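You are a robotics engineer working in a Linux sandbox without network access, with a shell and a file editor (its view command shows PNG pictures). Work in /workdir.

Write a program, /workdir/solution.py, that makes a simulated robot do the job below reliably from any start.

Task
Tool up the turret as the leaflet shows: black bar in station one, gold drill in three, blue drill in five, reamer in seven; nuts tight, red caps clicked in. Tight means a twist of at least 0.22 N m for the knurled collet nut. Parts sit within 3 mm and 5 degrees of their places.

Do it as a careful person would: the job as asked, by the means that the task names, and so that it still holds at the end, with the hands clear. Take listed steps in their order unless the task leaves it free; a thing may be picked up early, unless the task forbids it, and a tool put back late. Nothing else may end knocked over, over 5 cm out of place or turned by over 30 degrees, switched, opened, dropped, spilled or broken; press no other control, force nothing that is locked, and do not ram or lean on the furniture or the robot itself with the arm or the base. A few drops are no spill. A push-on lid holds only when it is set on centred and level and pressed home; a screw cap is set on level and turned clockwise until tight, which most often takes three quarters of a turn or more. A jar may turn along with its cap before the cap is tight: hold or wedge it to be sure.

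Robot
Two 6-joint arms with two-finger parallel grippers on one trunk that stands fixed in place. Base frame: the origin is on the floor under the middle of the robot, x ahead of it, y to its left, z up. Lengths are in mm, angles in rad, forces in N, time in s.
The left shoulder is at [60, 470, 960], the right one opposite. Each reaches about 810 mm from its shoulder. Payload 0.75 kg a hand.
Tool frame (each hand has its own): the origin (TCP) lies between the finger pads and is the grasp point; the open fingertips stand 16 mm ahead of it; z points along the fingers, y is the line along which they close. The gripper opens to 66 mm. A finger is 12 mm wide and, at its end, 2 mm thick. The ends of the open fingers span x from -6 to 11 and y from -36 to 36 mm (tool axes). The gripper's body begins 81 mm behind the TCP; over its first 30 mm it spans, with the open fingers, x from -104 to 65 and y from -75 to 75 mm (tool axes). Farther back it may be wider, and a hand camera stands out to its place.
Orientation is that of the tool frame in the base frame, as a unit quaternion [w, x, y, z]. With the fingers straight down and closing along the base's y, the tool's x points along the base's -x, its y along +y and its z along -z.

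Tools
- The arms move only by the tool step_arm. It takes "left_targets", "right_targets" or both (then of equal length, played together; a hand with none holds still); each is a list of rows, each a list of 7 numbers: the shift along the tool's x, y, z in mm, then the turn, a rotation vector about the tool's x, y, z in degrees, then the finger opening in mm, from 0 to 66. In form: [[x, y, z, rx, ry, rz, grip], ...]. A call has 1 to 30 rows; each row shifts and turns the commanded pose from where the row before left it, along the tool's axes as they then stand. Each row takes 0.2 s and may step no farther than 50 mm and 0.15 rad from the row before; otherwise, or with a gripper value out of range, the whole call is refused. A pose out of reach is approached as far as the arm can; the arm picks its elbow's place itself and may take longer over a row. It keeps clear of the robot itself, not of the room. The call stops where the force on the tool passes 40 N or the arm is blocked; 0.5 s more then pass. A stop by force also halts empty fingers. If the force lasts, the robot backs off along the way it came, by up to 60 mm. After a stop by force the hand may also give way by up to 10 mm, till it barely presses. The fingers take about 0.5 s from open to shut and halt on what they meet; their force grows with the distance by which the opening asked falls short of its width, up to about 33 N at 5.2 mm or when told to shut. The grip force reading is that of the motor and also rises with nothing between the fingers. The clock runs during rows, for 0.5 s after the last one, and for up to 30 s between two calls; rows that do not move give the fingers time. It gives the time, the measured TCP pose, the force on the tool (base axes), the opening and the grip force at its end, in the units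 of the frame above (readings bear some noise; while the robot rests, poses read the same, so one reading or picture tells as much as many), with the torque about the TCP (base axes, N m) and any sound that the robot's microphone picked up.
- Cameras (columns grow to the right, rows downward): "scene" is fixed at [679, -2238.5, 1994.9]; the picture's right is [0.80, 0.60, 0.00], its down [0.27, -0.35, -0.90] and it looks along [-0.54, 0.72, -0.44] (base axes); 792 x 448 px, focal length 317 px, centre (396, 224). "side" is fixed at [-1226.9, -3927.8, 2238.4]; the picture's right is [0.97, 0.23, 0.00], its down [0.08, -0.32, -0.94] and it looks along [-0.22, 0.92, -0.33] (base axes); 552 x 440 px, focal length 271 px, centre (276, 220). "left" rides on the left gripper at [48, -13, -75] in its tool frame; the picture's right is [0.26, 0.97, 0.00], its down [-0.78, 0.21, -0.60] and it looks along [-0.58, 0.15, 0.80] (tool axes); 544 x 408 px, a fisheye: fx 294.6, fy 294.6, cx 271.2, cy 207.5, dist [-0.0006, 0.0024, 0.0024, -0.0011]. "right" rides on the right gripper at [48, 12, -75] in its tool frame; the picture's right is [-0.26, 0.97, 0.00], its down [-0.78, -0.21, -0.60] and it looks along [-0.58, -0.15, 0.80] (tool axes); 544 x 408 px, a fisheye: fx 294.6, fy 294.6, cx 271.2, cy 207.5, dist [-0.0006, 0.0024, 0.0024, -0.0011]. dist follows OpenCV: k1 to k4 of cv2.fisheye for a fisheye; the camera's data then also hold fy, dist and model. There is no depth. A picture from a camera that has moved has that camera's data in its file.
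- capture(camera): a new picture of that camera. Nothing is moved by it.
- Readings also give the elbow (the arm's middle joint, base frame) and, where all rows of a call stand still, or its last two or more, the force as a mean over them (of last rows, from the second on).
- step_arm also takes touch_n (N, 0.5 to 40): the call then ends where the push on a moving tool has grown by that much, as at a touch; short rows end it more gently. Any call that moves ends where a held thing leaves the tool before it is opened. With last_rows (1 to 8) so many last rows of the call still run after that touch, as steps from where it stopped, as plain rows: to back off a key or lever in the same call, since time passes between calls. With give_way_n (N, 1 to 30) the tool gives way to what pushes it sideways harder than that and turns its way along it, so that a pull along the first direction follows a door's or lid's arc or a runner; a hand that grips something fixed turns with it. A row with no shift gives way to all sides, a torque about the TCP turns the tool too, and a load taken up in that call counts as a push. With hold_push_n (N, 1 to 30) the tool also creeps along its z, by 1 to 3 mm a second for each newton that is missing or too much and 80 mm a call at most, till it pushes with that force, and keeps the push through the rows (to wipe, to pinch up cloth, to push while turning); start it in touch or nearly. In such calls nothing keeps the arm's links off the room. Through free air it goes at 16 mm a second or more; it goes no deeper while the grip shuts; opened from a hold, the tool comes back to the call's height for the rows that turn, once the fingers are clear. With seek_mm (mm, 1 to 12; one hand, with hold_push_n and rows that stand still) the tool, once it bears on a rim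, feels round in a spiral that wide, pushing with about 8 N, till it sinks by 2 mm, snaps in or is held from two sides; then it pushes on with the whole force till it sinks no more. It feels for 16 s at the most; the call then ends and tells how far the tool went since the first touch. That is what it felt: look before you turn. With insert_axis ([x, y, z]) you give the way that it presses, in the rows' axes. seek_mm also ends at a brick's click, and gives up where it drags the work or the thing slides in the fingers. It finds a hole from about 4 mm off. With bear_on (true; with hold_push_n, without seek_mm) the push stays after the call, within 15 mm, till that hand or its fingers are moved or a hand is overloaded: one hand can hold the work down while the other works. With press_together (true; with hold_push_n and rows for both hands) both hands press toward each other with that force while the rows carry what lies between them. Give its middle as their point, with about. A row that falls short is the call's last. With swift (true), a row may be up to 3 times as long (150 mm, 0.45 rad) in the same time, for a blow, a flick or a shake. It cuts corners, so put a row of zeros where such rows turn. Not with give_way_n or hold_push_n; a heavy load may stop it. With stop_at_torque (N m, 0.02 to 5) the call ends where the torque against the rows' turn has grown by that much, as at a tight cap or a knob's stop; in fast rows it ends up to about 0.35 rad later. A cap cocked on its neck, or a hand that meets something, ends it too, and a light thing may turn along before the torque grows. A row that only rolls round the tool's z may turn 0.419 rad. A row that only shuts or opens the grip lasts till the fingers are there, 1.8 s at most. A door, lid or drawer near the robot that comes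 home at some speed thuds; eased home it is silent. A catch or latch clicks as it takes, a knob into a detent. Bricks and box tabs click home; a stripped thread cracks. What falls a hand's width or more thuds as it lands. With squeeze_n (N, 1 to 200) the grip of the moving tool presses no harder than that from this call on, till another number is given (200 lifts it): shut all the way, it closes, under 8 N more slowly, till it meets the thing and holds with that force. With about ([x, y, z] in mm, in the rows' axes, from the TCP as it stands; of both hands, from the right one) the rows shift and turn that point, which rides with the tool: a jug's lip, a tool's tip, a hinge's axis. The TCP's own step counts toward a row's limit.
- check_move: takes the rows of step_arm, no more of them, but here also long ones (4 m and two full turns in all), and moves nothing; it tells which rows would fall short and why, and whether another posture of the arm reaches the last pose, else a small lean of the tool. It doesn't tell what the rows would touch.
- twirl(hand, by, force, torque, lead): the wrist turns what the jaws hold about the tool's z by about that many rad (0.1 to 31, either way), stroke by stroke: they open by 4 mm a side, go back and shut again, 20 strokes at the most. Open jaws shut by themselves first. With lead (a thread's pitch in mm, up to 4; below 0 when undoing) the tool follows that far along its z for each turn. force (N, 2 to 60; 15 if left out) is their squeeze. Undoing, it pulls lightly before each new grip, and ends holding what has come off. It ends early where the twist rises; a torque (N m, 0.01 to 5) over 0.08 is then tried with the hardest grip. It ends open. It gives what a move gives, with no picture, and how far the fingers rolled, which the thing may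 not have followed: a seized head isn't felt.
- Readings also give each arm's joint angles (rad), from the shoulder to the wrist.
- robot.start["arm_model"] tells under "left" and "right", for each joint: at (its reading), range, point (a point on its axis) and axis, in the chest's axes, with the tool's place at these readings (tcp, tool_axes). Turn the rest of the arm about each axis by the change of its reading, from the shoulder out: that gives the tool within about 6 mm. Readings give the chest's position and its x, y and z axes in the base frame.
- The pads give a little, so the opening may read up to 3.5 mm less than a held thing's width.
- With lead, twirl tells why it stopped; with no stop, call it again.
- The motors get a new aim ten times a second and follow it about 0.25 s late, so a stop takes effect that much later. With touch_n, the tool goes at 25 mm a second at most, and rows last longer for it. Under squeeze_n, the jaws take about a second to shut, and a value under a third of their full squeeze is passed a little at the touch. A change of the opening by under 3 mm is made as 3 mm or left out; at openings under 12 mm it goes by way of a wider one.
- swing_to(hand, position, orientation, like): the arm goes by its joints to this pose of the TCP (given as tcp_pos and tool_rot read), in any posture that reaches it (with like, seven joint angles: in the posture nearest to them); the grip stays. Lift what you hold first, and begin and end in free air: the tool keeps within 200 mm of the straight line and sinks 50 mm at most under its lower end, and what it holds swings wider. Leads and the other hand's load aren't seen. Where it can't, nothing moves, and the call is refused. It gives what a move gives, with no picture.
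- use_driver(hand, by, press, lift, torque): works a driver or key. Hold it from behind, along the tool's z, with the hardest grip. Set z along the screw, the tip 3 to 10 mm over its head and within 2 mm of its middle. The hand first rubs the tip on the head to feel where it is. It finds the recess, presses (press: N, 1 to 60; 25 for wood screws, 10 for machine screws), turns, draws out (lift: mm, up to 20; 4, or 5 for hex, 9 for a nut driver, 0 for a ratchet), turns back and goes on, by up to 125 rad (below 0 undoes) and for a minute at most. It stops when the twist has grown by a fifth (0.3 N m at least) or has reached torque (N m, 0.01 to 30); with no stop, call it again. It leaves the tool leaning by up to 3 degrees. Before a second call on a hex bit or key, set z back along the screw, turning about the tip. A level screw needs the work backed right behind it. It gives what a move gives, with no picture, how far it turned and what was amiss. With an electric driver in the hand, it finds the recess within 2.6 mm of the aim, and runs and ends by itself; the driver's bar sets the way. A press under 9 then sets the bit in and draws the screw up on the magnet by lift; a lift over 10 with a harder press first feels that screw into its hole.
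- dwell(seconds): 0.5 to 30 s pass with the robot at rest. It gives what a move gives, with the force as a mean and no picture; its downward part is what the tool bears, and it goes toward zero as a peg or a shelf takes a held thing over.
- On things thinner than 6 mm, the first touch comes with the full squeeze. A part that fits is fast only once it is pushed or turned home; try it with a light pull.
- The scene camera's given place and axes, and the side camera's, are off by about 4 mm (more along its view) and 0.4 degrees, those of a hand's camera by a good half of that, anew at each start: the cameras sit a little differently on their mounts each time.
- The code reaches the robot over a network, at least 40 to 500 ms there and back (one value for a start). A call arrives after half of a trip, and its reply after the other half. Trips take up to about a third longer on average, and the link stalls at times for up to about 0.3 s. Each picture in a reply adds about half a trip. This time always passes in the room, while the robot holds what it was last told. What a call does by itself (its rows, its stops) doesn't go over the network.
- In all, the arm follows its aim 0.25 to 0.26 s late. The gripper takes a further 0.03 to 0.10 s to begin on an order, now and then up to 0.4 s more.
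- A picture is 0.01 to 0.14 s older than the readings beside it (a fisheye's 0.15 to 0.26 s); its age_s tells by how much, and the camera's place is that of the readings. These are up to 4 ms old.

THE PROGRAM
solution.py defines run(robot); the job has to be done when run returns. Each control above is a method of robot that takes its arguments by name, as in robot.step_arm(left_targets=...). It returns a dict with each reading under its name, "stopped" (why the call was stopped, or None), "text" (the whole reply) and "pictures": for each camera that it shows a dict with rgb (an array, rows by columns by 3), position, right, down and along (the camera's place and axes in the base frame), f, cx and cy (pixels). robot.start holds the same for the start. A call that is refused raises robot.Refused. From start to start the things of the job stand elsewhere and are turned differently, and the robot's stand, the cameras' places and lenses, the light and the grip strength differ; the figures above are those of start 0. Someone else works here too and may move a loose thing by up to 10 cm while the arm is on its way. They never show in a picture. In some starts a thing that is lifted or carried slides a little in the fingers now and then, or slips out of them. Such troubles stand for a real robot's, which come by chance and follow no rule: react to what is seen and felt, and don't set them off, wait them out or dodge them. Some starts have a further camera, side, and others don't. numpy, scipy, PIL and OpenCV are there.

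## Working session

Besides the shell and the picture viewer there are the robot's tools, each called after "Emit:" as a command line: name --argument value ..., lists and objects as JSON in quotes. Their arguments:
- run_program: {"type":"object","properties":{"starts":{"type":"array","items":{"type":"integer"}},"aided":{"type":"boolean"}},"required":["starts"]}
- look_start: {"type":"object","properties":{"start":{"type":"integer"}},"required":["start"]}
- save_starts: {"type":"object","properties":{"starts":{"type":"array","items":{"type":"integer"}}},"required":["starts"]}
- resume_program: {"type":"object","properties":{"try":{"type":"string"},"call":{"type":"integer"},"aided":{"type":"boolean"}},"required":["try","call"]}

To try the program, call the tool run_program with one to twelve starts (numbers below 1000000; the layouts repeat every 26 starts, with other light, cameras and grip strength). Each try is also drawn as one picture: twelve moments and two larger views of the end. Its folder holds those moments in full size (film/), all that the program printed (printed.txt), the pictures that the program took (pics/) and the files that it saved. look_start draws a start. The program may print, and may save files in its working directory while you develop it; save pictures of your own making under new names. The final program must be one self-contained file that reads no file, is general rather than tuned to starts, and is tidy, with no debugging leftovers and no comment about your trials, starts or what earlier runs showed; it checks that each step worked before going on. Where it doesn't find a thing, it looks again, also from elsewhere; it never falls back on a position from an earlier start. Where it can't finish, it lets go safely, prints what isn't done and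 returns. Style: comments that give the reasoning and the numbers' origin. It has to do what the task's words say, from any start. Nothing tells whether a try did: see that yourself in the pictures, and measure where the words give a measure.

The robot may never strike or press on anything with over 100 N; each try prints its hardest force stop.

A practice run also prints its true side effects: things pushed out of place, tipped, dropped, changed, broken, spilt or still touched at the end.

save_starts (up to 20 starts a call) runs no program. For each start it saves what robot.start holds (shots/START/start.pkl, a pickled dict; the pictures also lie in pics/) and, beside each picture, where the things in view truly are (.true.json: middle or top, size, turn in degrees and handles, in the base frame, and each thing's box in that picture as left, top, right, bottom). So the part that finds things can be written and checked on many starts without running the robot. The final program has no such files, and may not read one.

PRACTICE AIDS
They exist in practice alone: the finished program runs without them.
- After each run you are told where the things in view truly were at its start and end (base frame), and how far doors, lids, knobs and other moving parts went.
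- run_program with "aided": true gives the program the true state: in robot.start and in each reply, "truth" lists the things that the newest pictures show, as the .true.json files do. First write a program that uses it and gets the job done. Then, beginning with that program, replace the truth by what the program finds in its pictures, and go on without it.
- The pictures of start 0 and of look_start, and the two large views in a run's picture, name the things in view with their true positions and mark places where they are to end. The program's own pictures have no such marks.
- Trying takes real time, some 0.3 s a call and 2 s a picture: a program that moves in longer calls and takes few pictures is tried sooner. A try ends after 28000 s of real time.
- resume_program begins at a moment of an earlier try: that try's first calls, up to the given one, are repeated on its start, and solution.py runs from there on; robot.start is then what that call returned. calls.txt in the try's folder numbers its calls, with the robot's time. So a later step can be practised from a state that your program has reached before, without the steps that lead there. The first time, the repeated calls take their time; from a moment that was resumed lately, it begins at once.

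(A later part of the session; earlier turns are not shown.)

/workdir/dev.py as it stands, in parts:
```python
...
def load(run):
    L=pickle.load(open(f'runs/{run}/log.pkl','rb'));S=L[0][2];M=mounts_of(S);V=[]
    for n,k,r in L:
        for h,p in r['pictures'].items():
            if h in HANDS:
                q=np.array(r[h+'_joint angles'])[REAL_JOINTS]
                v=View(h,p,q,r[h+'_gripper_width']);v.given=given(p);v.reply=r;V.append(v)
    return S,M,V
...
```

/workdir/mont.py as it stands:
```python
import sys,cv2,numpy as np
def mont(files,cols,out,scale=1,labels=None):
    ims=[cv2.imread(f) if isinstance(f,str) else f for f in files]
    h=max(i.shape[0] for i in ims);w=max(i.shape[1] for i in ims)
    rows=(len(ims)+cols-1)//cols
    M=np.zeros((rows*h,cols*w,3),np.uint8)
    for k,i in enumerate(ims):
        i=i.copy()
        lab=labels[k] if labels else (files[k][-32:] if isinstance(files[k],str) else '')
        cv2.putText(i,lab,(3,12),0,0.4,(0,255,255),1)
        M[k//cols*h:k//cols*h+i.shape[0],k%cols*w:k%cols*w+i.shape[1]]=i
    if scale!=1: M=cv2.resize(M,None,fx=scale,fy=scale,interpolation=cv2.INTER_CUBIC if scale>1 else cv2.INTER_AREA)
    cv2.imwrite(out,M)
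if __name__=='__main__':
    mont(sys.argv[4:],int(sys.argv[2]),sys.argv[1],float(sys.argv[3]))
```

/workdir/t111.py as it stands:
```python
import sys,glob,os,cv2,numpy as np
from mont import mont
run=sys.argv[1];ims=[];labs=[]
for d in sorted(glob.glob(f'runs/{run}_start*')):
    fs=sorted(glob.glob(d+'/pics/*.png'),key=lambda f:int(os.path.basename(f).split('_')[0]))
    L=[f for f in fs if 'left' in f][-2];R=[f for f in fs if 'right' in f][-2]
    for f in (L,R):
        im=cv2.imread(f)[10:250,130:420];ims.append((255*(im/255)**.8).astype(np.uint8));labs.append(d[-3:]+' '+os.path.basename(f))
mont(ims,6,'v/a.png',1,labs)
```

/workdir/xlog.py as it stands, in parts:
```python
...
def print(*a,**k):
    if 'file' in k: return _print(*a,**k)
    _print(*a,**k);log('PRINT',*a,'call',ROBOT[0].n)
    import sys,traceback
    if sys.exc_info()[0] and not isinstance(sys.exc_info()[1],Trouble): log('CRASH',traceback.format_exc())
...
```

View /workdir/v/a.png

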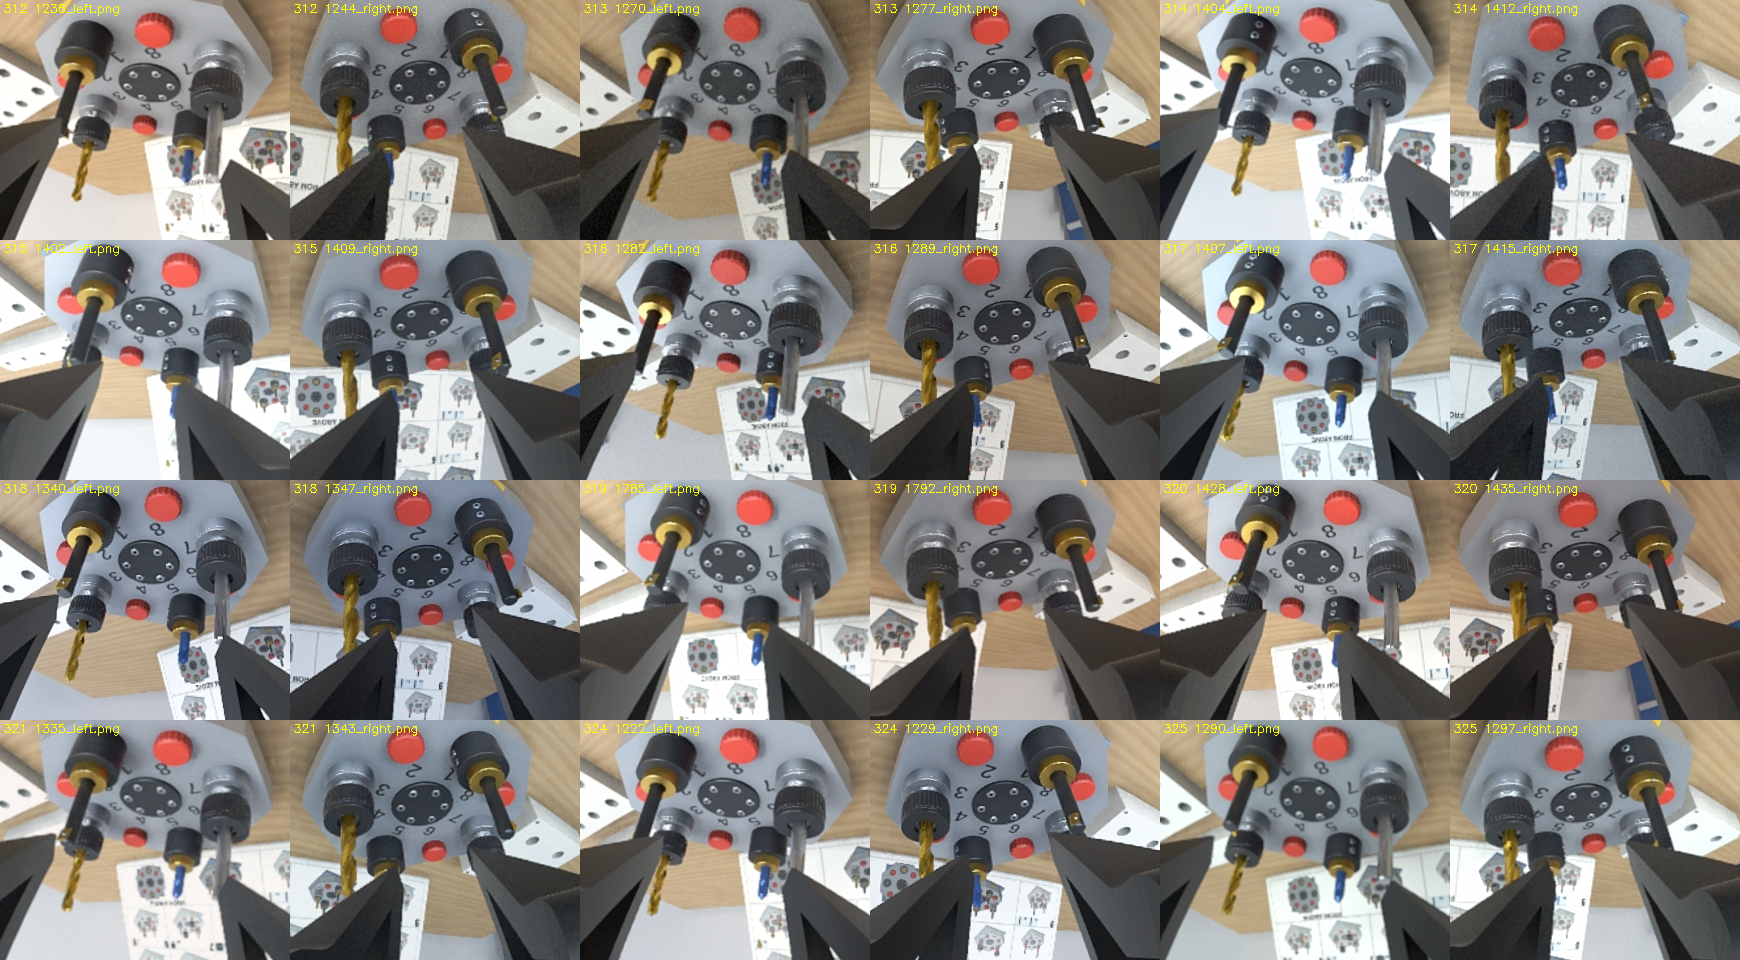

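Emit:
run_program --starts '[322,323,326,327,328,329,330,331,332,333,334,335]' --aided false

```text
start 322: the program ran to its end; ended at 2174 s after 1337 calls; force stops 0; side effects: none; picture: runs/069_start322/film.png
truly, at the start (base frame, mm): boring holder middle [478.0, 536.0, 763.0], turned -145.0 degrees; boring holder middle [642.0, 184.0, 775.0], turned 87.0 degrees; reducing sleeve middle [743.0, -326.0, 759.0], turned -24.0 degrees; collet holder middle [723.0, 287.0, 778.0], turned -113.0 degrees; spring collet middle [454.0, -115.0, 759.0], turned 116.0 degrees; collet holder middle [539.0, 409.0, 778.0], turned -95.0 degrees; spring collet middle [654.0, -160.0, 759.0], turned 58.0 degrees; knurled collet nut middle [388.0, 299.0, 753.0], turned 67.0 degrees; knurled collet nut middle [725.0, 362.0, 753.0], turned -148.0 degrees; blanking cap middle [348.0, -97.0, 754.0], turned 77.0 degrees; blanking cap middle [406.0, -442.0, 754.0], turned 137.0 degrees
truly, at the end (base frame, mm): boring holder middle [412.0, 20.0, 801.0], turned -152.0 degrees; reducing sleeve middle [579.0, 20.0, 827.0], turned -72.0 degrees; boring holder middle [579.0, 20.0, 801.0], turned 124.0 degrees; reducing sleeve middle [412.0, 21.0, 827.0], turned -32.0 degrees; collet holder middle [495.0, -63.0, 804.0], turned -64.0 degrees; collet holder middle [495.0, 103.0, 804.0], turned 115.0 degrees; twist drill middle [495.0, -63.0, 872.0], turned -65.0 degrees; boring bar middle [412.0, 20.0, 855.0], turned -141.0 degrees; reamer middle [496.0, 103.0, 867.0], turned -126.0 degrees; short spot drill middle [579.0, 21.0, 846.0], turned -144.0 degrees; knurled collet nut middle [495.0, 103.0, 845.0], turned -45.0 degrees; knurled collet nut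 middle [495.0, -63.0, 845.0], turned -165.0 degrees; blanking cap middle [436.0, -39.0, 802.0], turned 116.0 degrees; blanking cap middle [436.0, 79.0, 802.0], turned -140.0 degrees; blanking cap middle [554.0, -39.0, 802.0], turned 49.0 degrees; blanking cap middle [554.0, 79.0, 802.0], turned 69.0 degrees
The turret is tooled up.

start 323: the program ran to its end; ended at 2660 s after 1378 calls; force stops 0; side effects: none; picture: runs/069_start323/film.png
truly, at the start (base frame, mm): boring holder middle [348.0, 386.0, 775.0], turned -138.0 degrees; reducing sleeve middle [574.0, -161.0, 759.0], turned -91.0 degrees; boring holder middle [463.0, 383.0, 775.0], turned 170.0 degrees; collet holder middle [626.0, 316.0, 778.0], turned -60.0 degrees; spring collet middle [353.0, -486.0, 759.0], turned -94.0 degrees; collet holder middle [456.0, 163.0, 778.0], turned 170.0 degrees; spring collet middle [466.0, -347.0, 759.0], turned 39.0 degrees; twist drill middle [505.0, -172.0, 801.0], turned -90.0 degrees; boring bar middle [505.0, -227.0, 794.0], turned -90.0 degrees; knurled collet nut middle [356.0, 214.0, 753.0], turned 145.0 degrees; knurled collet nut middle [274.0, 130.0, 753.0], turned 85.0 degrees; blanking cap middle [580.0, -56.0, 754.0], turned -122.0 degrees; blanking cap middle [290.0, -46.0, 754.0], turned 49.0 degrees; blanking cap middle [280.0, -319.0, 754.0], turned -167.0 degrees; blanking cap middle [283.0, -434.0, 754.0], turned 107.0 degrees
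truly, at the end (base frame, mm): boring holder middle [362.0, 20.0, 801.0], turned -46.0 degrees; reducing sleeve middle [362.0, 19.0, 827.0], turned -48.0 degrees; boring holder middle [528.0, 20.0, 801.0], turned -70.0 degrees; reducing sleeve middle [528.0, 19.0, 827.0], turned -71.0 degrees; collet holder middle [445.0, -63.0, 804.0], turned -93.0 degrees; collet holder middle [445.0, 103.0, 804.0], turned 114.0 degrees; twist drill middle [445.0, -63.0, 872.0], turned 87.0 degrees; boring bar middle [362.0, 19.0, 855.0], turned -152.0 degrees; reamer middle [445.0, 102.0, 867.0], turned -136.0 degrees; short spot drill middle [527.0, 20.0, 846.0], turned 161.0 degrees; knurled collet nut middle [445.0, 103.0, 845.0], turned -134.0 degrees; knurled collet nut middle [445.0, -63.0, 845.0], turned -115.0 degrees; blanking cap middle [386.0, 79.0, 802.0], turned -110.0 degrees; blanking cap middle [386.0, -39.0, 802.0], turned -95.0 degrees; blanking cap middle [504.0, -38.0, 802.0], turned 98.0 degrees; blanking cap middle [504.0, 79.0, 802.0], turned 56.0 degrees
At the collet holder of station 3: the left arm was stopped in row 6 (left hand): the held thing left the tool; the commanded pose is now the measured one.
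At the collet holder of station 3: the collet holder is not where it was.
The turret is tooled up.

start 326: the program ran to its end; ended at 2242 s after 1329 calls; force stops 0; side effects: none; picture: runs/069_start326/film.png
truly, at the start (base frame, mm): boring holder middle [435.0, 285.0, 775.0], turned -149.0 degrees; reducing sleeve middle [347.0, -126.0, 759.0], turned 26.0 degrees; boring holder middle [497.0, 61.0, 775.0], turned -17.0 degrees; reducing sleeve middle [621.0, -186.0, 759.0], turned 74.0 degrees; collet holder middle [683.0, 208.0, 778.0], turned -89.0 degrees; spring collet middle [305.0, -354.0, 759.0], turned -139.0 degrees; collet holder middle [564.0, 271.0, 778.0], turned -21.0 degrees; spring collet middle [318.0, -425.0, 759.0], turned 56.0 degrees; twist drill middle [555.0, -272.0, 801.0], turned -90.0 degrees; boring bar middle [555.0, -327.0, 794.0], turned -90.0 degrees; reamer middle [555.0, -382.0, 796.0], turned -90.0 degrees; knurled collet nut middle [364.0, 191.0, 753.0], turned 18.0 degrees; knurled collet nut middle [396.0, 56.0, 753.0], turned 112.0 degrees; blanking cap middle [333.0, -204.0, 754.0], turned -106.0 degrees; blanking cap middle [502.0, -404.0, 754.0], turned 92.0 degrees; blanking cap middle [615.0, -315.0, 754.0], turned 129.0 degrees
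truly, at the end (base frame, mm): boring holder middle [578.0, -80.0, 801.0], turned 41.0 degrees; reducing sleeve middle [412.0, -80.0, 827.0], turned 140.0 degrees; boring holder middle [412.0, -80.0, 801.0], turned 8.0 degrees; reducing sleeve middle [578.0, -79.0, 827.0], turned 61.0 degrees; collet holder middle [495.0, -163.0, 804.0], turned -55.0 degrees; collet holder middle [495.0, 3.0, 804.0], turned 159.0 degrees; spring collet middle [496.0, 3.0, 835.0], turned 88.0 degrees; twist drill middle [496.0, -163.0, 872.0], turned 164.0 degrees; boring bar middle [412.0, -80.0, 855.0], turned -70.0 degrees; reamer middle [496.0, 3.0, 867.0], turned -41.0 degrees; short spot drill middle [578.0, -80.0, 846.0], turned -170.0 degrees; knurled collet nut middle [495.0, 3.0, 845.0], turned -105.0 degrees; knurled collet nut middle [495.0, -163.0, 845.0], turned 5.0 degrees; blanking cap middle [436.0, -139.0, 802.0], turned -132.0 degrees; blanking cap middle [554.0, -21.0, 802.0], turned -177.0 degrees; blanking cap middle [436.0, -21.0, 802.0], turned -152.0 degrees
At the spring collet of station 7: a spring collet has been moved.
The turret is tooled up.

start 327: the program ran to its end; ended at 2004 s after 1303 calls; force stops 0; side effects: none; picture: runs/069_start327/film.png
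truly, at the start (base frame, mm): boring holder middle [316.0, 409.0, 775.0], turned -46.0 degrees; boring holder middle [456.0, 521.0, 775.0], turned 149.0 degrees; reducing sleeve middle [285.0, -96.0, 759.0], turned 139.0 degrees; collet holder middle [602.0, 410.0, 778.0], turned 37.0 degrees; spring collet middle [594.0, 67.0, 759.0], turned -86.0 degrees; spring collet middle [291.0, -247.0, 759.0], turned -157.0 degrees; twist drill middle [505.0, -73.0, 801.0], turned -90.0 degrees; boring bar middle [505.0, -127.0, 794.0], turned -90.0 degrees; reamer middle [505.0, -182.0, 796.0], turned -90.0 degrees; short spot drill middle [505.0, -238.0, 785.0], turned -90.0 degrees; knurled collet nut middle [290.0, 315.0, 753.0], turned -145.0 degrees; knurled collet nut middle [329.0, 523.0, 753.0], turned -78.0 degrees; blanking cap middle [627.0, -174.0, 754.0], turned -164.0 degrees; blanking cap middle [304.0, 30.0, 754.0], turned 117.0 degrees; blanking cap middle [337.0, -345.0, 754.0], turned 103.0 degrees; blanking cap middle [274.0, -326.0, 754.0], turned -145.0 degrees
truly, at the end (base frame, mm): boring holder middle [362.0, 120.0, 801.0], turned 31.0 degrees; reducing sleeve middle [362.0, 121.0, 827.0], turned 89.0 degrees; boring holder middle [528.0, 120.0, 801.0], turned -154.0 degrees; reducing sleeve middle [528.0, 119.0, 827.0], turned 162.0 degrees; collet holder middle [445.0, 203.0, 804.0], turned 144.0 degrees; collet holder middle [445.0, 37.0, 804.0], turned -179.0 degrees; twist drill middle [445.0, 36.0, 872.0], turned 22.0 degrees; boring bar middle [362.0, 121.0, 855.0], turned -96.0 degrees; reamer middle [445.0, 203.0, 867.0], turned -81.0 degrees; short spot drill middle [528.0, 119.0, 846.0], turned -7.0 degrees; knurled collet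 nut middle [445.0, 37.0, 845.0], turned 116.0 degrees; knurled collet nut middle [445.0, 203.0, 845.0], turned 145.0 degrees; blanking cap middle [504.0, 179.0, 802.0], turned -88.0 degrees; blanking cap middle [504.0, 61.0, 802.0], turned 11.0 degrees; blanking cap middle [386.0, 61.0, 802.0], turned 17.0 degrees; blanking cap middle [386.0, 179.0, 802.0], turned 156.0 degrees
The turret is tooled up.

start 328: the program ran to its end; ended at 1696 s after 1108 calls; force stops 0; side effects: none; picture: runs/069_start328/film.png
truly, at the start (base frame, mm): boring holder middle [548.0, 337.0, 775.0], turned -157.0 degrees; reducing sleeve middle [461.0, -422.0, 759.0], turned -56.0 degrees; boring holder middle [592.0, 241.0, 775.0], turned 41.0 degrees; reducing sleeve middle [616.0, -353.0, 759.0], turned 103.0 degrees; collet holder middle [523.0, 102.0, 778.0], turned -31.0 degrees; spring collet middle [605.0, -237.0, 759.0], turned 8.0 degrees; collet holder middle [284.0, 183.0, 778.0], turned -111.0 degrees; spring collet middle [587.0, -160.0, 759.0], turned 164.0 degrees; twist drill middle [505.0, -223.0, 801.0], turned -90.0 degrees; boring bar middle [505.0, -277.0, 794.0], turned -90.0 degrees; reamer middle [505.0, -332.0, 796.0], turned -90.0 degrees; knurled collet nut middle [281.0, 43.0, 753.0], turned 19.0 degrees; knurled collet nut middle [433.0, 377.0, 753.0], turned 5.0 degrees; blanking cap middle [301.0, -144.0, 754.0], turned -56.0 degrees; blanking cap middle [689.0, -357.0, 754.0], turned -61.0 degrees; blanking cap middle [292.0, -26.0, 754.0], turned 130.0 degrees
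truly, at the end (base frame, mm): boring holder middle [528.0, -30.0, 801.0], turned -75.0 degrees; reducing sleeve middle [528.0, -30.0, 827.0], turned 105.0 degrees; boring holder middle [362.0, -30.0, 801.0], turned 15.0 degrees; reducing sleeve middle [363.0, -30.0, 827.0], turned 146.0 degrees; collet holder middle [445.0, -113.0, 804.0], turned 73.0 degrees; collet holder middle [445.0, 53.0, 804.0], turned 164.0 degrees; twist drill middle [445.0, -112.0, 872.0], turned 116.0 degrees; boring bar middle [363.0, -30.0, 855.0], turned 156.0 degrees; reamer middle [445.0, 53.0, 867.0], turned -32.0 degrees; short spot drill middle [528.0, -30.0, 846.0], turned 78.0 degrees; knurled collet nut middle [445.0, -113.0, 845.0], turned 67.0 degrees; knurled collet nut middle [445.0, 53.0, 845.0], turned -136.0 degrees; blanking cap middle [504.0, 29.0, 802.0], turned 62.0 degrees; blanking cap middle [386.0, 29.0, 802.0], turned -10.0 degrees; blanking cap middle [386.0, -89.0, 802.0], turned 57.0 degrees; blanking cap middle [504.0, -89.0, 802.0], turned 54.0 degrees
The turret is tooled up.

start 329: the program ran to its end; ended at 2115 s after 1339 calls; force stops 9, the hardest at 40 N; side effects: none; picture: runs/069_start329/film.png
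truly, at the start (base frame, mm): boring holder middle [488.0, 285.0, 775.0], turned -13.0 degrees; reducing sleeve middle [314.0, -380.0, 759.0], turned 8.0 degrees; boring holder middle [580.0, 270.0, 775.0], turned -96.0 degrees; collet holder middle [633.0, 83.0, 778.0], turned -175.0 degrees; spring collet middle [447.0, -540.0, 759.0], turned -136.0 degrees; collet holder middle [630.0, 9.0, 778.0], turned 158.0 degrees; spring collet middle [406.0, -193.0, 759.0], turned 41.0 degrees; twist drill middle [555.0, -273.0, 801.0], turned -90.0 degrees; boring bar middle [555.0, -327.0, 794.0], turned -90.0 degrees; reamer middle [555.0, -382.0, 796.0], turned -90.0 degrees; knurled collet nut middle [346.0, 32.0, 753.0], turned 115.0 degrees; knurled collet nut middle [368.0, 174.0, 753.0], turned -113.0 degrees; blanking cap middle [705.0, -450.0, 754.0], turned 172.0 degrees; blanking cap middle [344.0, -219.0, 754.0], turned -74.0 degrees; blanking cap middle [319.0, -432.0, 754.0], turned 107.0 degrees
truly, at the end (base frame, mm): boring holder middle [578.0, -80.0, 801.0], turned 130.0 degrees; reducing sleeve middle [578.0, -81.0, 827.0], turned 148.0 degrees; boring holder middle [412.0, -80.0, 801.0], turned -61.0 degrees; reducing sleeve middle [412.0, -79.0, 827.0], turned -23.0 degrees; collet holder middle [495.0, 3.0, 804.0], turned 47.0 degrees; spring collet middle [495.0, 2.0, 835.0], turned -73.0 degrees; collet holder middle [495.0, -163.0, 804.0], turned 74.0 degrees; twist drill middle [494.0, -162.0, 872.0], turned 52.0 degrees; boring bar middle [412.0, -79.0, 855.0], turned -35.0 degrees; reamer middle [495.0, 2.0, 867.0], turned 94.0 degrees; short spot drill middle [578.0, -80.0, 846.0], turned 33.0 degrees; knurled collet nut middle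 [495.0, -163.0, 845.0], turned -173.0 degrees; knurled collet nut middle [495.0, 3.0, 845.0], turned -105.0 degrees; blanking cap middle [554.0, -21.0, 802.0], turned -139.0 degrees; blanking cap middle [436.0, -139.0, 802.0], turned -48.0 degrees; blanking cap middle [436.0, -21.0, 802.0], turned 10.0 degrees
At the collet holder of station 3: the collet holder does not come up.
The turret is tooled up.

start 330: the program ran to its end; ended at 1741 s after 1192 calls; force stops 0; side effects: none; picture: runs/069_start330/film.png
truly, at the start (base frame, mm): boring holder middle [661.0, 294.0, 775.0], turned 109.0 degrees; reducing sleeve middle [301.0, 30.0, 759.0], turned -146.0 degrees; boring holder middle [402.0, 185.0, 775.0], turned 81.0 degrees; reducing sleeve middle [354.0, 51.0, 759.0], turned -170.0 degrees; collet holder middle [373.0, 105.0, 778.0], turned 91.0 degrees; collet holder middle [639.0, 393.0, 778.0], turned -54.0 degrees; knurled collet nut middle [312.0, 197.0, 753.0], turned -3.0 degrees; knurled collet nut middle [386.0, 301.0, 753.0], turned 1.0 degrees; blanking cap middle [606.0, -413.0, 754.0], turned 159.0 degrees; blanking cap middle [673.0, -293.0, 754.0], turned 57.0 degrees; blanking cap middle [339.0, -104.0, 754.0], turned 156.0 degrees; blanking cap middle [427.0, -453.0, 754.0], turned 165.0 degrees
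truly, at the end (base frame, mm): boring holder middle [412.0, 20.0, 801.0], turned 80.0 degrees; reducing sleeve middle [578.0, 20.0, 827.0], turned 158.0 degrees; boring holder middle [578.0, 20.0, 801.0], turned -138.0 degrees; reducing sleeve middle [412.0, 20.0, 827.0], turned -75.0 degrees; collet holder middle [495.0, -63.0, 804.0], turned 137.0 degrees; collet holder middle [495.0, 103.0, 804.0], turned -57.0 degrees; spring collet middle [495.0, 103.0, 835.0], turned 3.0 degrees; twist drill middle [495.0, -63.0, 872.0], turned 46.0 degrees; boring bar middle [412.0, 20.0, 855.0], turned 24.0 degrees; reamer middle [495.0, 103.0, 867.0], turned -113.0 degrees; short spot drill middle [578.0, 20.0, 846.0], turned -161.0 degrees; knurled collet nut middle [495.0, -63.0, 845.0], turned -44.0 degrees; knurled collet nut middle [495.0, 103.0, 845.0], turned 105.0 degrees; blanking cap middle [554.0, 79.0, 802.0], turned 135.0 degrees; blanking cap middle [436.0, 79.0, 802.0], turned 84.0 degrees; blanking cap middle [436.0, -39.0, 802.0], turned -104.0 degrees
At the reducing sleeve of station 1: the right arm was stopped in row 7 (right hand): the held thing left the tool; the commanded pose is now the measured one.
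The turret is tooled up.

start 331: the program ran to its end; ended at 2448 s after 1457 calls; force stops 0; side effects: none; picture: runs/069_start331/film.png
truly, at the start (base frame, mm): boring holder middle [651.0, 228.0, 775.0], turned 82.0 degrees; reducing sleeve middle [344.0, 58.0, 759.0], turned -10.0 degrees; boring holder middle [564.0, 364.0, 775.0], turned 95.0 degrees; collet holder middle [386.0, 347.0, 778.0], turned -13.0 degrees; spring collet middle [592.0, -166.0, 759.0], turned -123.0 degrees; collet holder middle [364.0, 246.0, 778.0], turned -26.0 degrees; spring collet middle [348.0, -191.0, 759.0], turned 178.0 degrees; twist drill middle [555.0, -223.0, 801.0], turned -90.0 degrees; boring bar middle [555.0, -277.0, 794.0], turned -90.0 degrees; short spot drill middle [555.0, -388.0, 785.0], turned -90.0 degrees; knurled collet nut middle [325.0, 169.0, 753.0], turned 170.0 degrees; knurled collet nut middle [732.0, 214.0, 753.0], turned -146.0 degrees; blanking cap middle [312.0, -300.0, 754.0], turned 46.0 degrees; blanking cap middle [333.0, -104.0, 754.0], turned -25.0 degrees; blanking cap middle [353.0, -11.0, 754.0], turned -95.0 degrees; blanking cap middle [386.0, -159.0, 754.0], turned 24.0 degrees
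truly, at the end (base frame, mm): boring holder middle [578.0, -30.0, 801.0], turned 169.0 degrees; reducing sleeve middle [412.0, -30.0, 827.0], turned -121.0 degrees; boring holder middle [412.0, -30.0, 801.0], turned -39.0 degrees; reducing sleeve middle [579.0, -29.0, 827.0], turned -13.0 degrees; collet holder middle [495.0, -113.0, 804.0], turned 97.0 degrees; collet holder middle [495.0, 53.0, 804.0], turned -170.0 degrees; spring collet middle [496.0, 53.0, 835.0], turned 8.0 degrees; twist drill middle [496.0, -112.0, 872.0], turned -79.0 degrees; boring bar middle [412.0, -30.0, 855.0], turned -66.0 degrees; reamer middle [496.0, 53.0, 867.0], turned -59.0 degrees; short spot drill middle [579.0, -29.0, 846.0], turned -166.0 degrees; knurled collet nut middle [495.0, 53.0, 845.0], turned 15.0 degrees; knurled collet nut middle [495.0, -113.0, 845.0], turned -166.0 degrees; blanking cap middle [554.0, -89.0, 802.0], turned 175.0 degrees; blanking cap middle [436.0, -89.0, 802.0], turned 94.0 degrees; blanking cap middle [554.0, 29.0, 802.0], turned -142.0 degrees
At the red cap of station 8: the fingers did not close on the red cap.
At the red cap of station 8: the fingers did not close on the red cap.
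At the red cap of station 8: the red cap is not where it was.
The turret is tooled up.

start 332: the program ran to its end; ended at 1947 s after 1216 calls; force stops 0; side effects: none; picture: runs/069_start332/film.png
truly, at the start (base frame, mm): boring holder middle [315.0, 137.0, 775.0], turned -122.0 degrees; boring holder middle [348.0, 228.0, 775.0], turned -92.0 degrees; reducing sleeve middle [625.0, -373.0, 759.0], turned -16.0 degrees; collet holder middle [427.0, 332.0, 778.0], turned 43.0 degrees; spring collet middle [502.0, -175.0, 759.0], turned 127.0 degrees; collet holder middle [601.0, 104.0, 778.0], turned 75.0 degrees; spring collet middle [499.0, -262.0, 759.0], turned -44.0 degrees; knurled collet nut middle [422.0, 139.0, 753.0], turned -61.0 degrees; knurled collet nut middle [335.0, -42.0, 753.0], turned -135.0 degrees; blanking cap middle [345.0, 33.0, 754.0], turned -51.0 degrees; blanking cap middle [516.0, -467.0, 754.0], turned -21.0 degrees; blanking cap middle [329.0, -404.0, 754.0], turned 122.0 degrees; blanking cap middle [317.0, -200.0, 754.0], turned -176.0 degrees
truly, at the end (base frame, mm): boring holder middle [578.0, -30.0, 801.0], turned -139.0 degrees; reducing sleeve middle [413.0, -30.0, 827.0], turned -157.0 degrees; boring holder middle [412.0, -30.0, 801.0], turned 116.0 degrees; reducing sleeve middle [578.0, -30.0, 827.0], turned -51.0 degrees; collet holder middle [495.0, -113.0, 804.0], turned 41.0 degrees; collet holder middle [495.0, 53.0, 804.0], turned 177.0 degrees; spring collet middle [495.0, 54.0, 835.0], turned 170.0 degrees; twist drill middle [495.0, -113.0, 872.0], turned 94.0 degrees; boring bar middle [413.0, -30.0, 855.0], turned -56.0 degrees; reamer middle [495.0, 54.0, 867.0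], turned -33.0 degrees; short spot drill middle [578.0, -29.0, 846.0], turned -164.0 degrees; knurled collet nut middle [495.0, 53.0, 845.0], turned 136.0 degrees; knurled collet nut middle [495.0, -113.0, 845.0], turned 44.0 degrees; blanking cap middle [554.0, 29.0, 802.0], turned -123.0 degrees; blanking cap middle [554.0, -89.0, 802.0], turned 146.0 degrees; blanking cap middle [436.0, 29.0, 802.0], turned -52.0 degrees
The turret is tooled up.

start 333: the program ran to its end; ended at 1650 s after 1097 calls; force stops 0; side effects: none; picture: runs/069_start333/film.png
truly, at the start (base frame, mm): boring holder middle [647.0, 306.0, 775.0], turned -77.0 degrees; reducing sleeve middle [560.0, -289.0, 759.0], turned 76.0 degrees; boring holder middle [296.0, 242.0, 775.0], turned 164.0 degrees; reducing sleeve middle [429.0, -119.0, 759.0], turned -55.0 degrees; collet holder middle [484.0, 449.0, 778.0], turned -78.0 degrees; spring collet middle [556.0, -372.0, 759.0], turned -16.0 degrees; collet holder middle [294.0, 393.0, 778.0], turned -57.0 degrees; spring collet middle [454.0, -268.0, 759.0], turned -167.0 degrees; twist drill middle [505.0, -172.0, 801.0], turned -90.0 degrees; boring bar middle [505.0, -227.0, 794.0], turned -90.0 degrees; reamer middle [505.0, -282.0, 796.0], turned -90.0 degrees; short spot drill middle [505.0, -337.0, 785.0], turned -90.0 degrees; knurled collet nut middle [358.0, -105.0, 753.0], turned -175.0 degrees; knurled collet nut middle [285.0, 16.0, 753.0], turned 31.0 degrees; blanking cap middle [402.0, -449.0, 754.0], turned -1.0 degrees; blanking cap middle [588.0, -230.0, 754.0], turned 86.0 degrees
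truly, at the end (base frame, mm): boring holder middle [362.0, 20.0, 801.0], turned -121.0 degrees; reducing sleeve middle [363.0, 20.0, 827.0], turned 99.0 degrees; boring holder middle [528.0, 20.0, 801.0], turned 38.0 degrees; reducing sleeve middle [528.0, 21.0, 827.0], turned -123.0 degrees; collet holder middle [445.0, 103.0, 804.0], turned -141.0 degrees; collet holder middle [445.0, -63.0, 804.0], turned -68.0 degrees; spring collet middle [445.0, -62.0, 835.0], turned 81.0 degrees; twist drill middle [445.0, -62.0, 872.0], turned 81.0 degrees; boring bar middle [363.0, 20.0, 855.0], turned -155.0 degrees; reamer middle [445.0, 103.0, 867.0], turned -104.0 degrees; short spot drill middle [528.0, 20.0, 846.0], turned 173.0 degrees; knurled collet nut middle [445.0, -63.0, 845.0], turned -55.0 degrees; knurled collet nut middle [445.0, 103.0, 845.0], turned 46.0 degrees; blanking cap middle [504.0, -38.0, 802.0], turned -90.0 degrees; blanking cap middle [386.0, 79.0, 802.0], turned 69.0 degrees; blanking cap middle [504.0, 79.0, 802.0], turned 46.0 degrees
The turret is tooled up.

start 334: the program ran to its end; ended at 2983 s after 1535 calls; force stops 0; side effects: none; picture: runs/069_start334/film.png
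truly, at the start (base frame, mm): boring holder middle [468.0, 421.0, 775.0], turned -70.0 degrees; reducing sleeve middle [414.0, 131.0, 759.0], turned -83.0 degrees; boring holder middle [396.0, 343.0, 775.0], turned -14.0 degrees; reducing sleeve middle [457.0, -494.0, 759.0], turned -36.0 degrees; collet holder middle [331.0, 98.0, 778.0], turned 36.0 degrees; spring collet middle [308.0, -389.0, 759.0], turned 100.0 degrees; collet holder middle [630.0, 52.0, 778.0], turned -32.0 degrees; spring collet middle [344.0, -146.0, 759.0], turned 116.0 degrees; twist drill middle [555.0, -222.0, 801.0], turned -90.0 degrees; boring bar middle [555.0, -277.0, 794.0], turned -90.0 degrees; reamer middle [555.0, -332.0, 796.0], turned -90.0 degrees; short spot drill middle [555.0, -387.0, 785.0], turned -90.0 degrees; knurled collet nut middle [348.0, 176.0, 753.0], turned 168.0 degrees; knurled collet nut middle [641.0, 128.0, 753.0], turned 40.0 degrees; blanking cap middle [508.0, -176.0, 754.0], turned -61.0 degrees; blanking cap middle [320.0, -509.0, 754.0], turned -128.0 degrees
truly, at the end (base frame, mm): boring holder middle [412.0, -30.0, 801.0], turned -60.0 degrees; reducing sleeve middle [413.0, -29.0, 827.0], turned 170.0 degrees; boring holder middle [578.0, -30.0, 801.0], turned -145.0 degrees; reducing sleeve middle [578.0, -29.0, 827.0], turned 148.0 degrees; collet holder middle [495.0, 53.0, 804.0], turned -109.0 degrees; collet holder middle [495.0, -113.0, 804.0], turned -175.0 degrees; twist drill middle [495.0, -113.0, 872.0], turned 126.0 degrees; boring bar middle [413.0, -30.0, 855.0], turned -72.0 degrees; reamer middle [495.0, 53.0, 867.0], turned -161.0 degrees; short spot drill middle [578.0, -29.0, 846.0], turned -177.0 degrees; knurled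 collet nut middle [495.0, 53.0, 845.0], turned -15.0 degrees; knurled collet nut middle [495.0, -113.0, 845.0], turned -83.0 degrees; blanking cap middle [436.0, 29.0, 802.0], turned 177.0 degrees; blanking cap middle [554.0, -88.0, 802.0], turned 179.0 degrees; blanking cap middle [554.0, 29.0, 802.0], turned 18.0 degrees; blanking cap middle [436.0, -89.0, 802.0], turned -60.0 degrees
At the red cap of station 4: a red cap has been moved.
The turret is tooled up.

start 335: the program ran to its end; ended at 2660 s after 1582 calls; force stops 1, the hardest at 40 N; side effects: none; picture: runs/069_start335/film.png
truly, at the start (base frame, mm): boring holder middle [388.0, 159.0, 775.0], turned -94.0 degrees; reducing sleeve middle [339.0, -30.0, 759.0], turned 164.0 degrees; boring holder middle [638.0, 147.0, 775.0], turned 67.0 degrees; reducing sleeve middle [339.0, -505.0, 759.0], turned 146.0 degrees; collet holder middle [616.0, 320.0, 778.0], turned 106.0 degrees; collet holder middle [478.0, 110.0, 778.0], turned -93.0 degrees; spring collet middle [628.0, -157.0, 759.0], turned -46.0 degrees; twist drill middle [555.0, -222.0, 801.0], turned -90.0 degrees; boring bar middle [555.0, -277.0, 794.0], turned -90.0 degrees; reamer middle [555.0, -332.0, 796.0], turned -90.0 degrees; short spot drill middle [555.0, -387.0, 785.0], turned -90.0 degrees; knurled collet nut middle [379.0, 304.0, 753.0], turned 110.0 degrees; knurled collet nut middle [545.0, 369.0, 753.0], turned -93.0 degrees; blanking cap middle [313.0, -273.0, 754.0], turned 106.0 degrees; blanking cap middle [508.0, -174.0, 754.0], turned 173.0 degrees; blanking cap middle [314.0, -341.0, 754.0], turned -128.0 degrees
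truly, at the end (base frame, mm): boring holder middle [578.0, -30.0, 801.0], turned -130.0 degrees; reducing sleeve middle [412.0, -30.0, 827.0], turned 148.0 degrees; boring holder middle [412.0, -30.0, 801.0], turned 42.0 degrees; reducing sleeve middle [579.0, -30.0, 827.0], turned -73.0 degrees; collet holder middle [495.0, 53.0, 804.0], turned 40.0 degrees; spring collet middle [495.0, 53.0, 835.0], turned -8.0 degrees; collet holder middle [495.0, -113.0, 804.0], turned 151.0 degrees; twist drill middle [495.0, -114.0, 872.0], turned 124.0 degrees; boring bar middle [412.0, -30.0, 855.0], turned 19.0 degrees; reamer middle [495.0, 53.0, 867.0], turned -166.0 degrees; short spot drill middle [579.0, -30.0, 846.0], turned -168.0 degrees; knurled collet nut middle [495.0, 53.0, 845.0], turned -164.0 degrees; knurled collet nut middle [495.0, -113.0, 845.0], turned 106.0 degrees; blanking cap middle [554.0, -88.0, 802.0], turned -142.0 degrees; blanking cap middle [436.0, 29.0, 802.0], turned -125.0 degrees; blanking cap middle [554.0, 29.0, 802.0], turned 155.0 degrees
At the red cap of station 6: a red cap has been moved.
At the spring collet of station 3: the right arm was stopped in row 5 (right hand): the held thing left the tool; the commanded pose is now the measured one.
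The turret is tooled up.
```

```bash
cd /workdir; python3 t111.py 069; cp v/a.png v/b.png; python3 - <<'E'
import glob,os,json
fs=sorted(glob.glob('runs/069_start331/pics/*.json'),key=lambda f:int(os.path.basename(f).split('_')[0]))
for f in fs[26:110]:
    d=json.load(open(f));print(os.path.basename(f)[:-5],[round(v) for v in d['position']],end=' | ')
E
grep -n "^DO\|TAKE\|PRINT" runs/066_start*/log.txt runs/065_start*/log.txt | grep -i "did not close" | head
```

```text
063_right [530, -324, 1017] | 065_right [364, -334, 1018] | 068_right [195, -362, 1018] | 070_right [221, -232, 1015] | 073_right [374, -196, 1016] | 075_right [506, -194, 993] | 078_right [301, -139, 916] | 080_right [309, -208, 919] | 082_right [367, -250, 917] | 085_right [249, -187, 971] | 088_right [436, -96, 850] | 098_right [416, -102, 837] | 104_right [397, -18, 899] | 124_right [380, -7, 899] | 127_right [201, -348, 973] | 130_right [332, -201, 850] | 139_right [333, -225, 840] | 144_right [484, -124, 898] | 163_right [465, -139, 900] | 167_left [269, 77, 970] | 170_left [263, -35, 852] | 178_left [280, -34, 840] | 184_left [484, 68, 899] | 203_left [468, 88, 891] | 210_right [288, -227, 966] | 214_right [465, -258, 811] | 225_left [190, 447, 1020] | 228_left [359, 442, 1015] | 230_left [535, 442, 1016] | 232_left [540, 305, 1017] | 234_left [377, 318, 1019] | 236_left [218, 349, 1020] | 238_left [254, 203, 1017] | 240_left [400, 172, 1019] | 242_left [508, 207, 964] | 246_right [188, -488, 1019] | 248_right [358, -497, 1017] | 250_right [532, -494, 1016] | 252_right [538, -358, 1018] | 254_right [374, -370, 1019] | 256_right [211, -398, 1019] | 258_right [249, -260, 1013] | 260_right [397, -229, 1016] | 262_right [528, -238, 994] | 265_right [306, -138, 918] | 267_right [308, -207, 918] | 269_right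 [368, -249, 919] | 277_left [296, -36, 943] | 281_left [276, -90, 792] | 292_left [198, 374, 1018] | 294_left [369, 366, 1017] | 296_left [548, 364, 1016] | 298_left [537, 229, 1017] | 300_left [361, 247, 1021] | 303_left [188, 277, 1021] | 305_left [204, 143, 1017] | 307_left [366, 106, 1020] | 309_left [464, 105, 965] | 312_right [206, -417, 1019] | 314_right [376, -416, 1014] | 316_right [549, -421, 1019] | 318_right [532, -284, 1016] | 320_right [363, -296, 1018] | 322_right [186, -325, 1019] | 324_right [200, -200, 1012] | 326_right [361, -161, 1017] | 329_right [497, -148, 992] | 331_right [304, -138, 920] | 333_right [309, -206, 918] | 335_right [369, -250, 918] | 341_right [289, -224, 972] | 344_right [291, -74, 787] | 352_right [322, -95, 789] | 357_right [311, -363, 856] | 375_right [202, -358, 971] | 378_right [326, -254, 883] | 381_left [189, 410, 1018] | 383_left [361, 401, 1018] | 385_left [536, 402, 1017] | 387_left [533, 268, 1016] | 389_left [364, 284, 1022] | 391_left [199, 314, 1020] | 393_left [224, 178, 1017] | 395_left [379, 140, 1017] | runs/065_start227/log.txt:169:PRINT At the collet nut of station 3: the fingers did not close on the boring holder. call 737
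runs/065_start235/log.txt:186:PRINT At the boring holder of station 5: the fingers did not close on the boring holder. call 862
```

View /workdir/v/b.png

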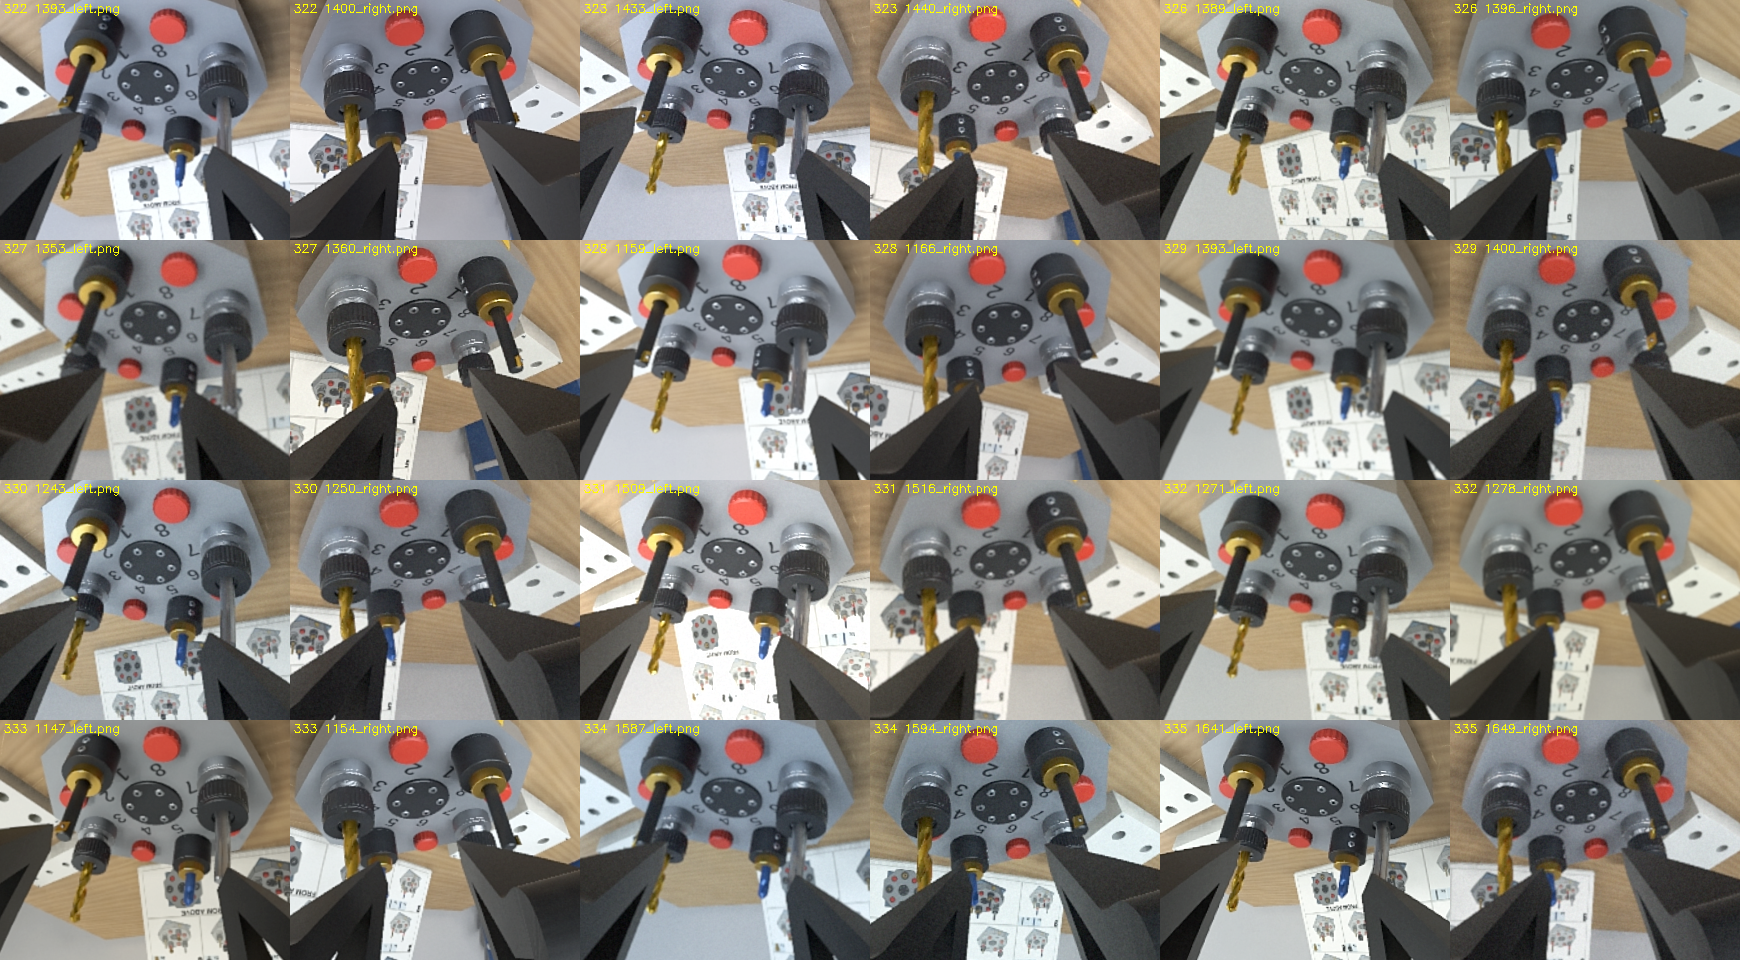

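```bash
cd /workdir; d=runs/069_start331/pics; python3 mont.py v/a.png 4 0.85 $d/080_right.png $d/210_right.png $d/214_right.png $d/267_right.png $d/277_left.png $d/281_left.png $d/333_right.png $d/344_right.png $d/352_right.png $d/357_right.png $d/375_right.png $d/378_right.png; ls -d runs/06[0-6]*start{227,175,201,149,123,19} 2>/dev/null; grep -h "red cap\|STOCK" runs/065_start227/log.txt | head -30 | cut -c1-200
```

```text
runs/063_start201
runs/065_start227
STOCK missing [] odd [('red cap', array([-109., -128.,   14.]), 180)] call 67
DO the red cap of station 2 2 f 0
TAKE red cap right lean 20 h26 spin 20 open 46 cost 0.2 [-162.3  -74.     0.4] lift 22.0 call 67 t 154.4
 AT the red cap of station 2 v [35] a0.68 c1.00 n124 [-0.4  0.  48.9] home True T[-0.1 -0.5 -0.7] t0/1 y-176 t 215.3
DO the red cap of station 4 4 f 0
TAKE red cap right lean 30 h26 spin 310 open 46 cost 0.3 [-182.3 -269.8    0.2] lift 22.0 call 102 t 215.3
 AT the red cap of station 4 v [40] a0.71 c1.00 n116 [-0.4 -0.1 48.8] home True T[ 0.5 -0.3 -0.6] t0/1 y-83 t 273.2
DO the red cap of station 6 6 f 0
TAKE red cap left lean 30 h26 spin 200 open 46 cost 0.5 [-142.    18.9    0.4] lift 22.0 call 137 t 273.2
 AT the red cap of station 6 v [45] a0.73 c1.00 n112 [-0.3  0.1 48.5] home True T[ 0.4  0.2 -0.3] t0/1 y-143 t 330.1
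DO the red cap of station 8 8 f 0
MAKESHIFT red cap 60
TAKE red cap right lean -120 h7 spin 80 open 35 cost 0.8 [-108.9 -128.3   27.7] lift 22.0 call 175 t 361.9
TAKE red cap right lean 30 h26 spin 5 open 46 cost 0.9 [-186.4 -349.     8.3] lift 22.0 call 206 t 447.4
 AT the red cap of station 8 v [54] a0.72 c1.00 n116 [-0.3 -0.4 49.1] home True T[-0.2  0.5 -0.9] t0/1 y-3 t 505.4
STOCK missing [] odd [('boring holder', array([142., 313.,  23.]), 91)] call 785
STOCK missing [] odd [('boring holder', array([-30., 386.,  22.]), 89)] call 1155
```

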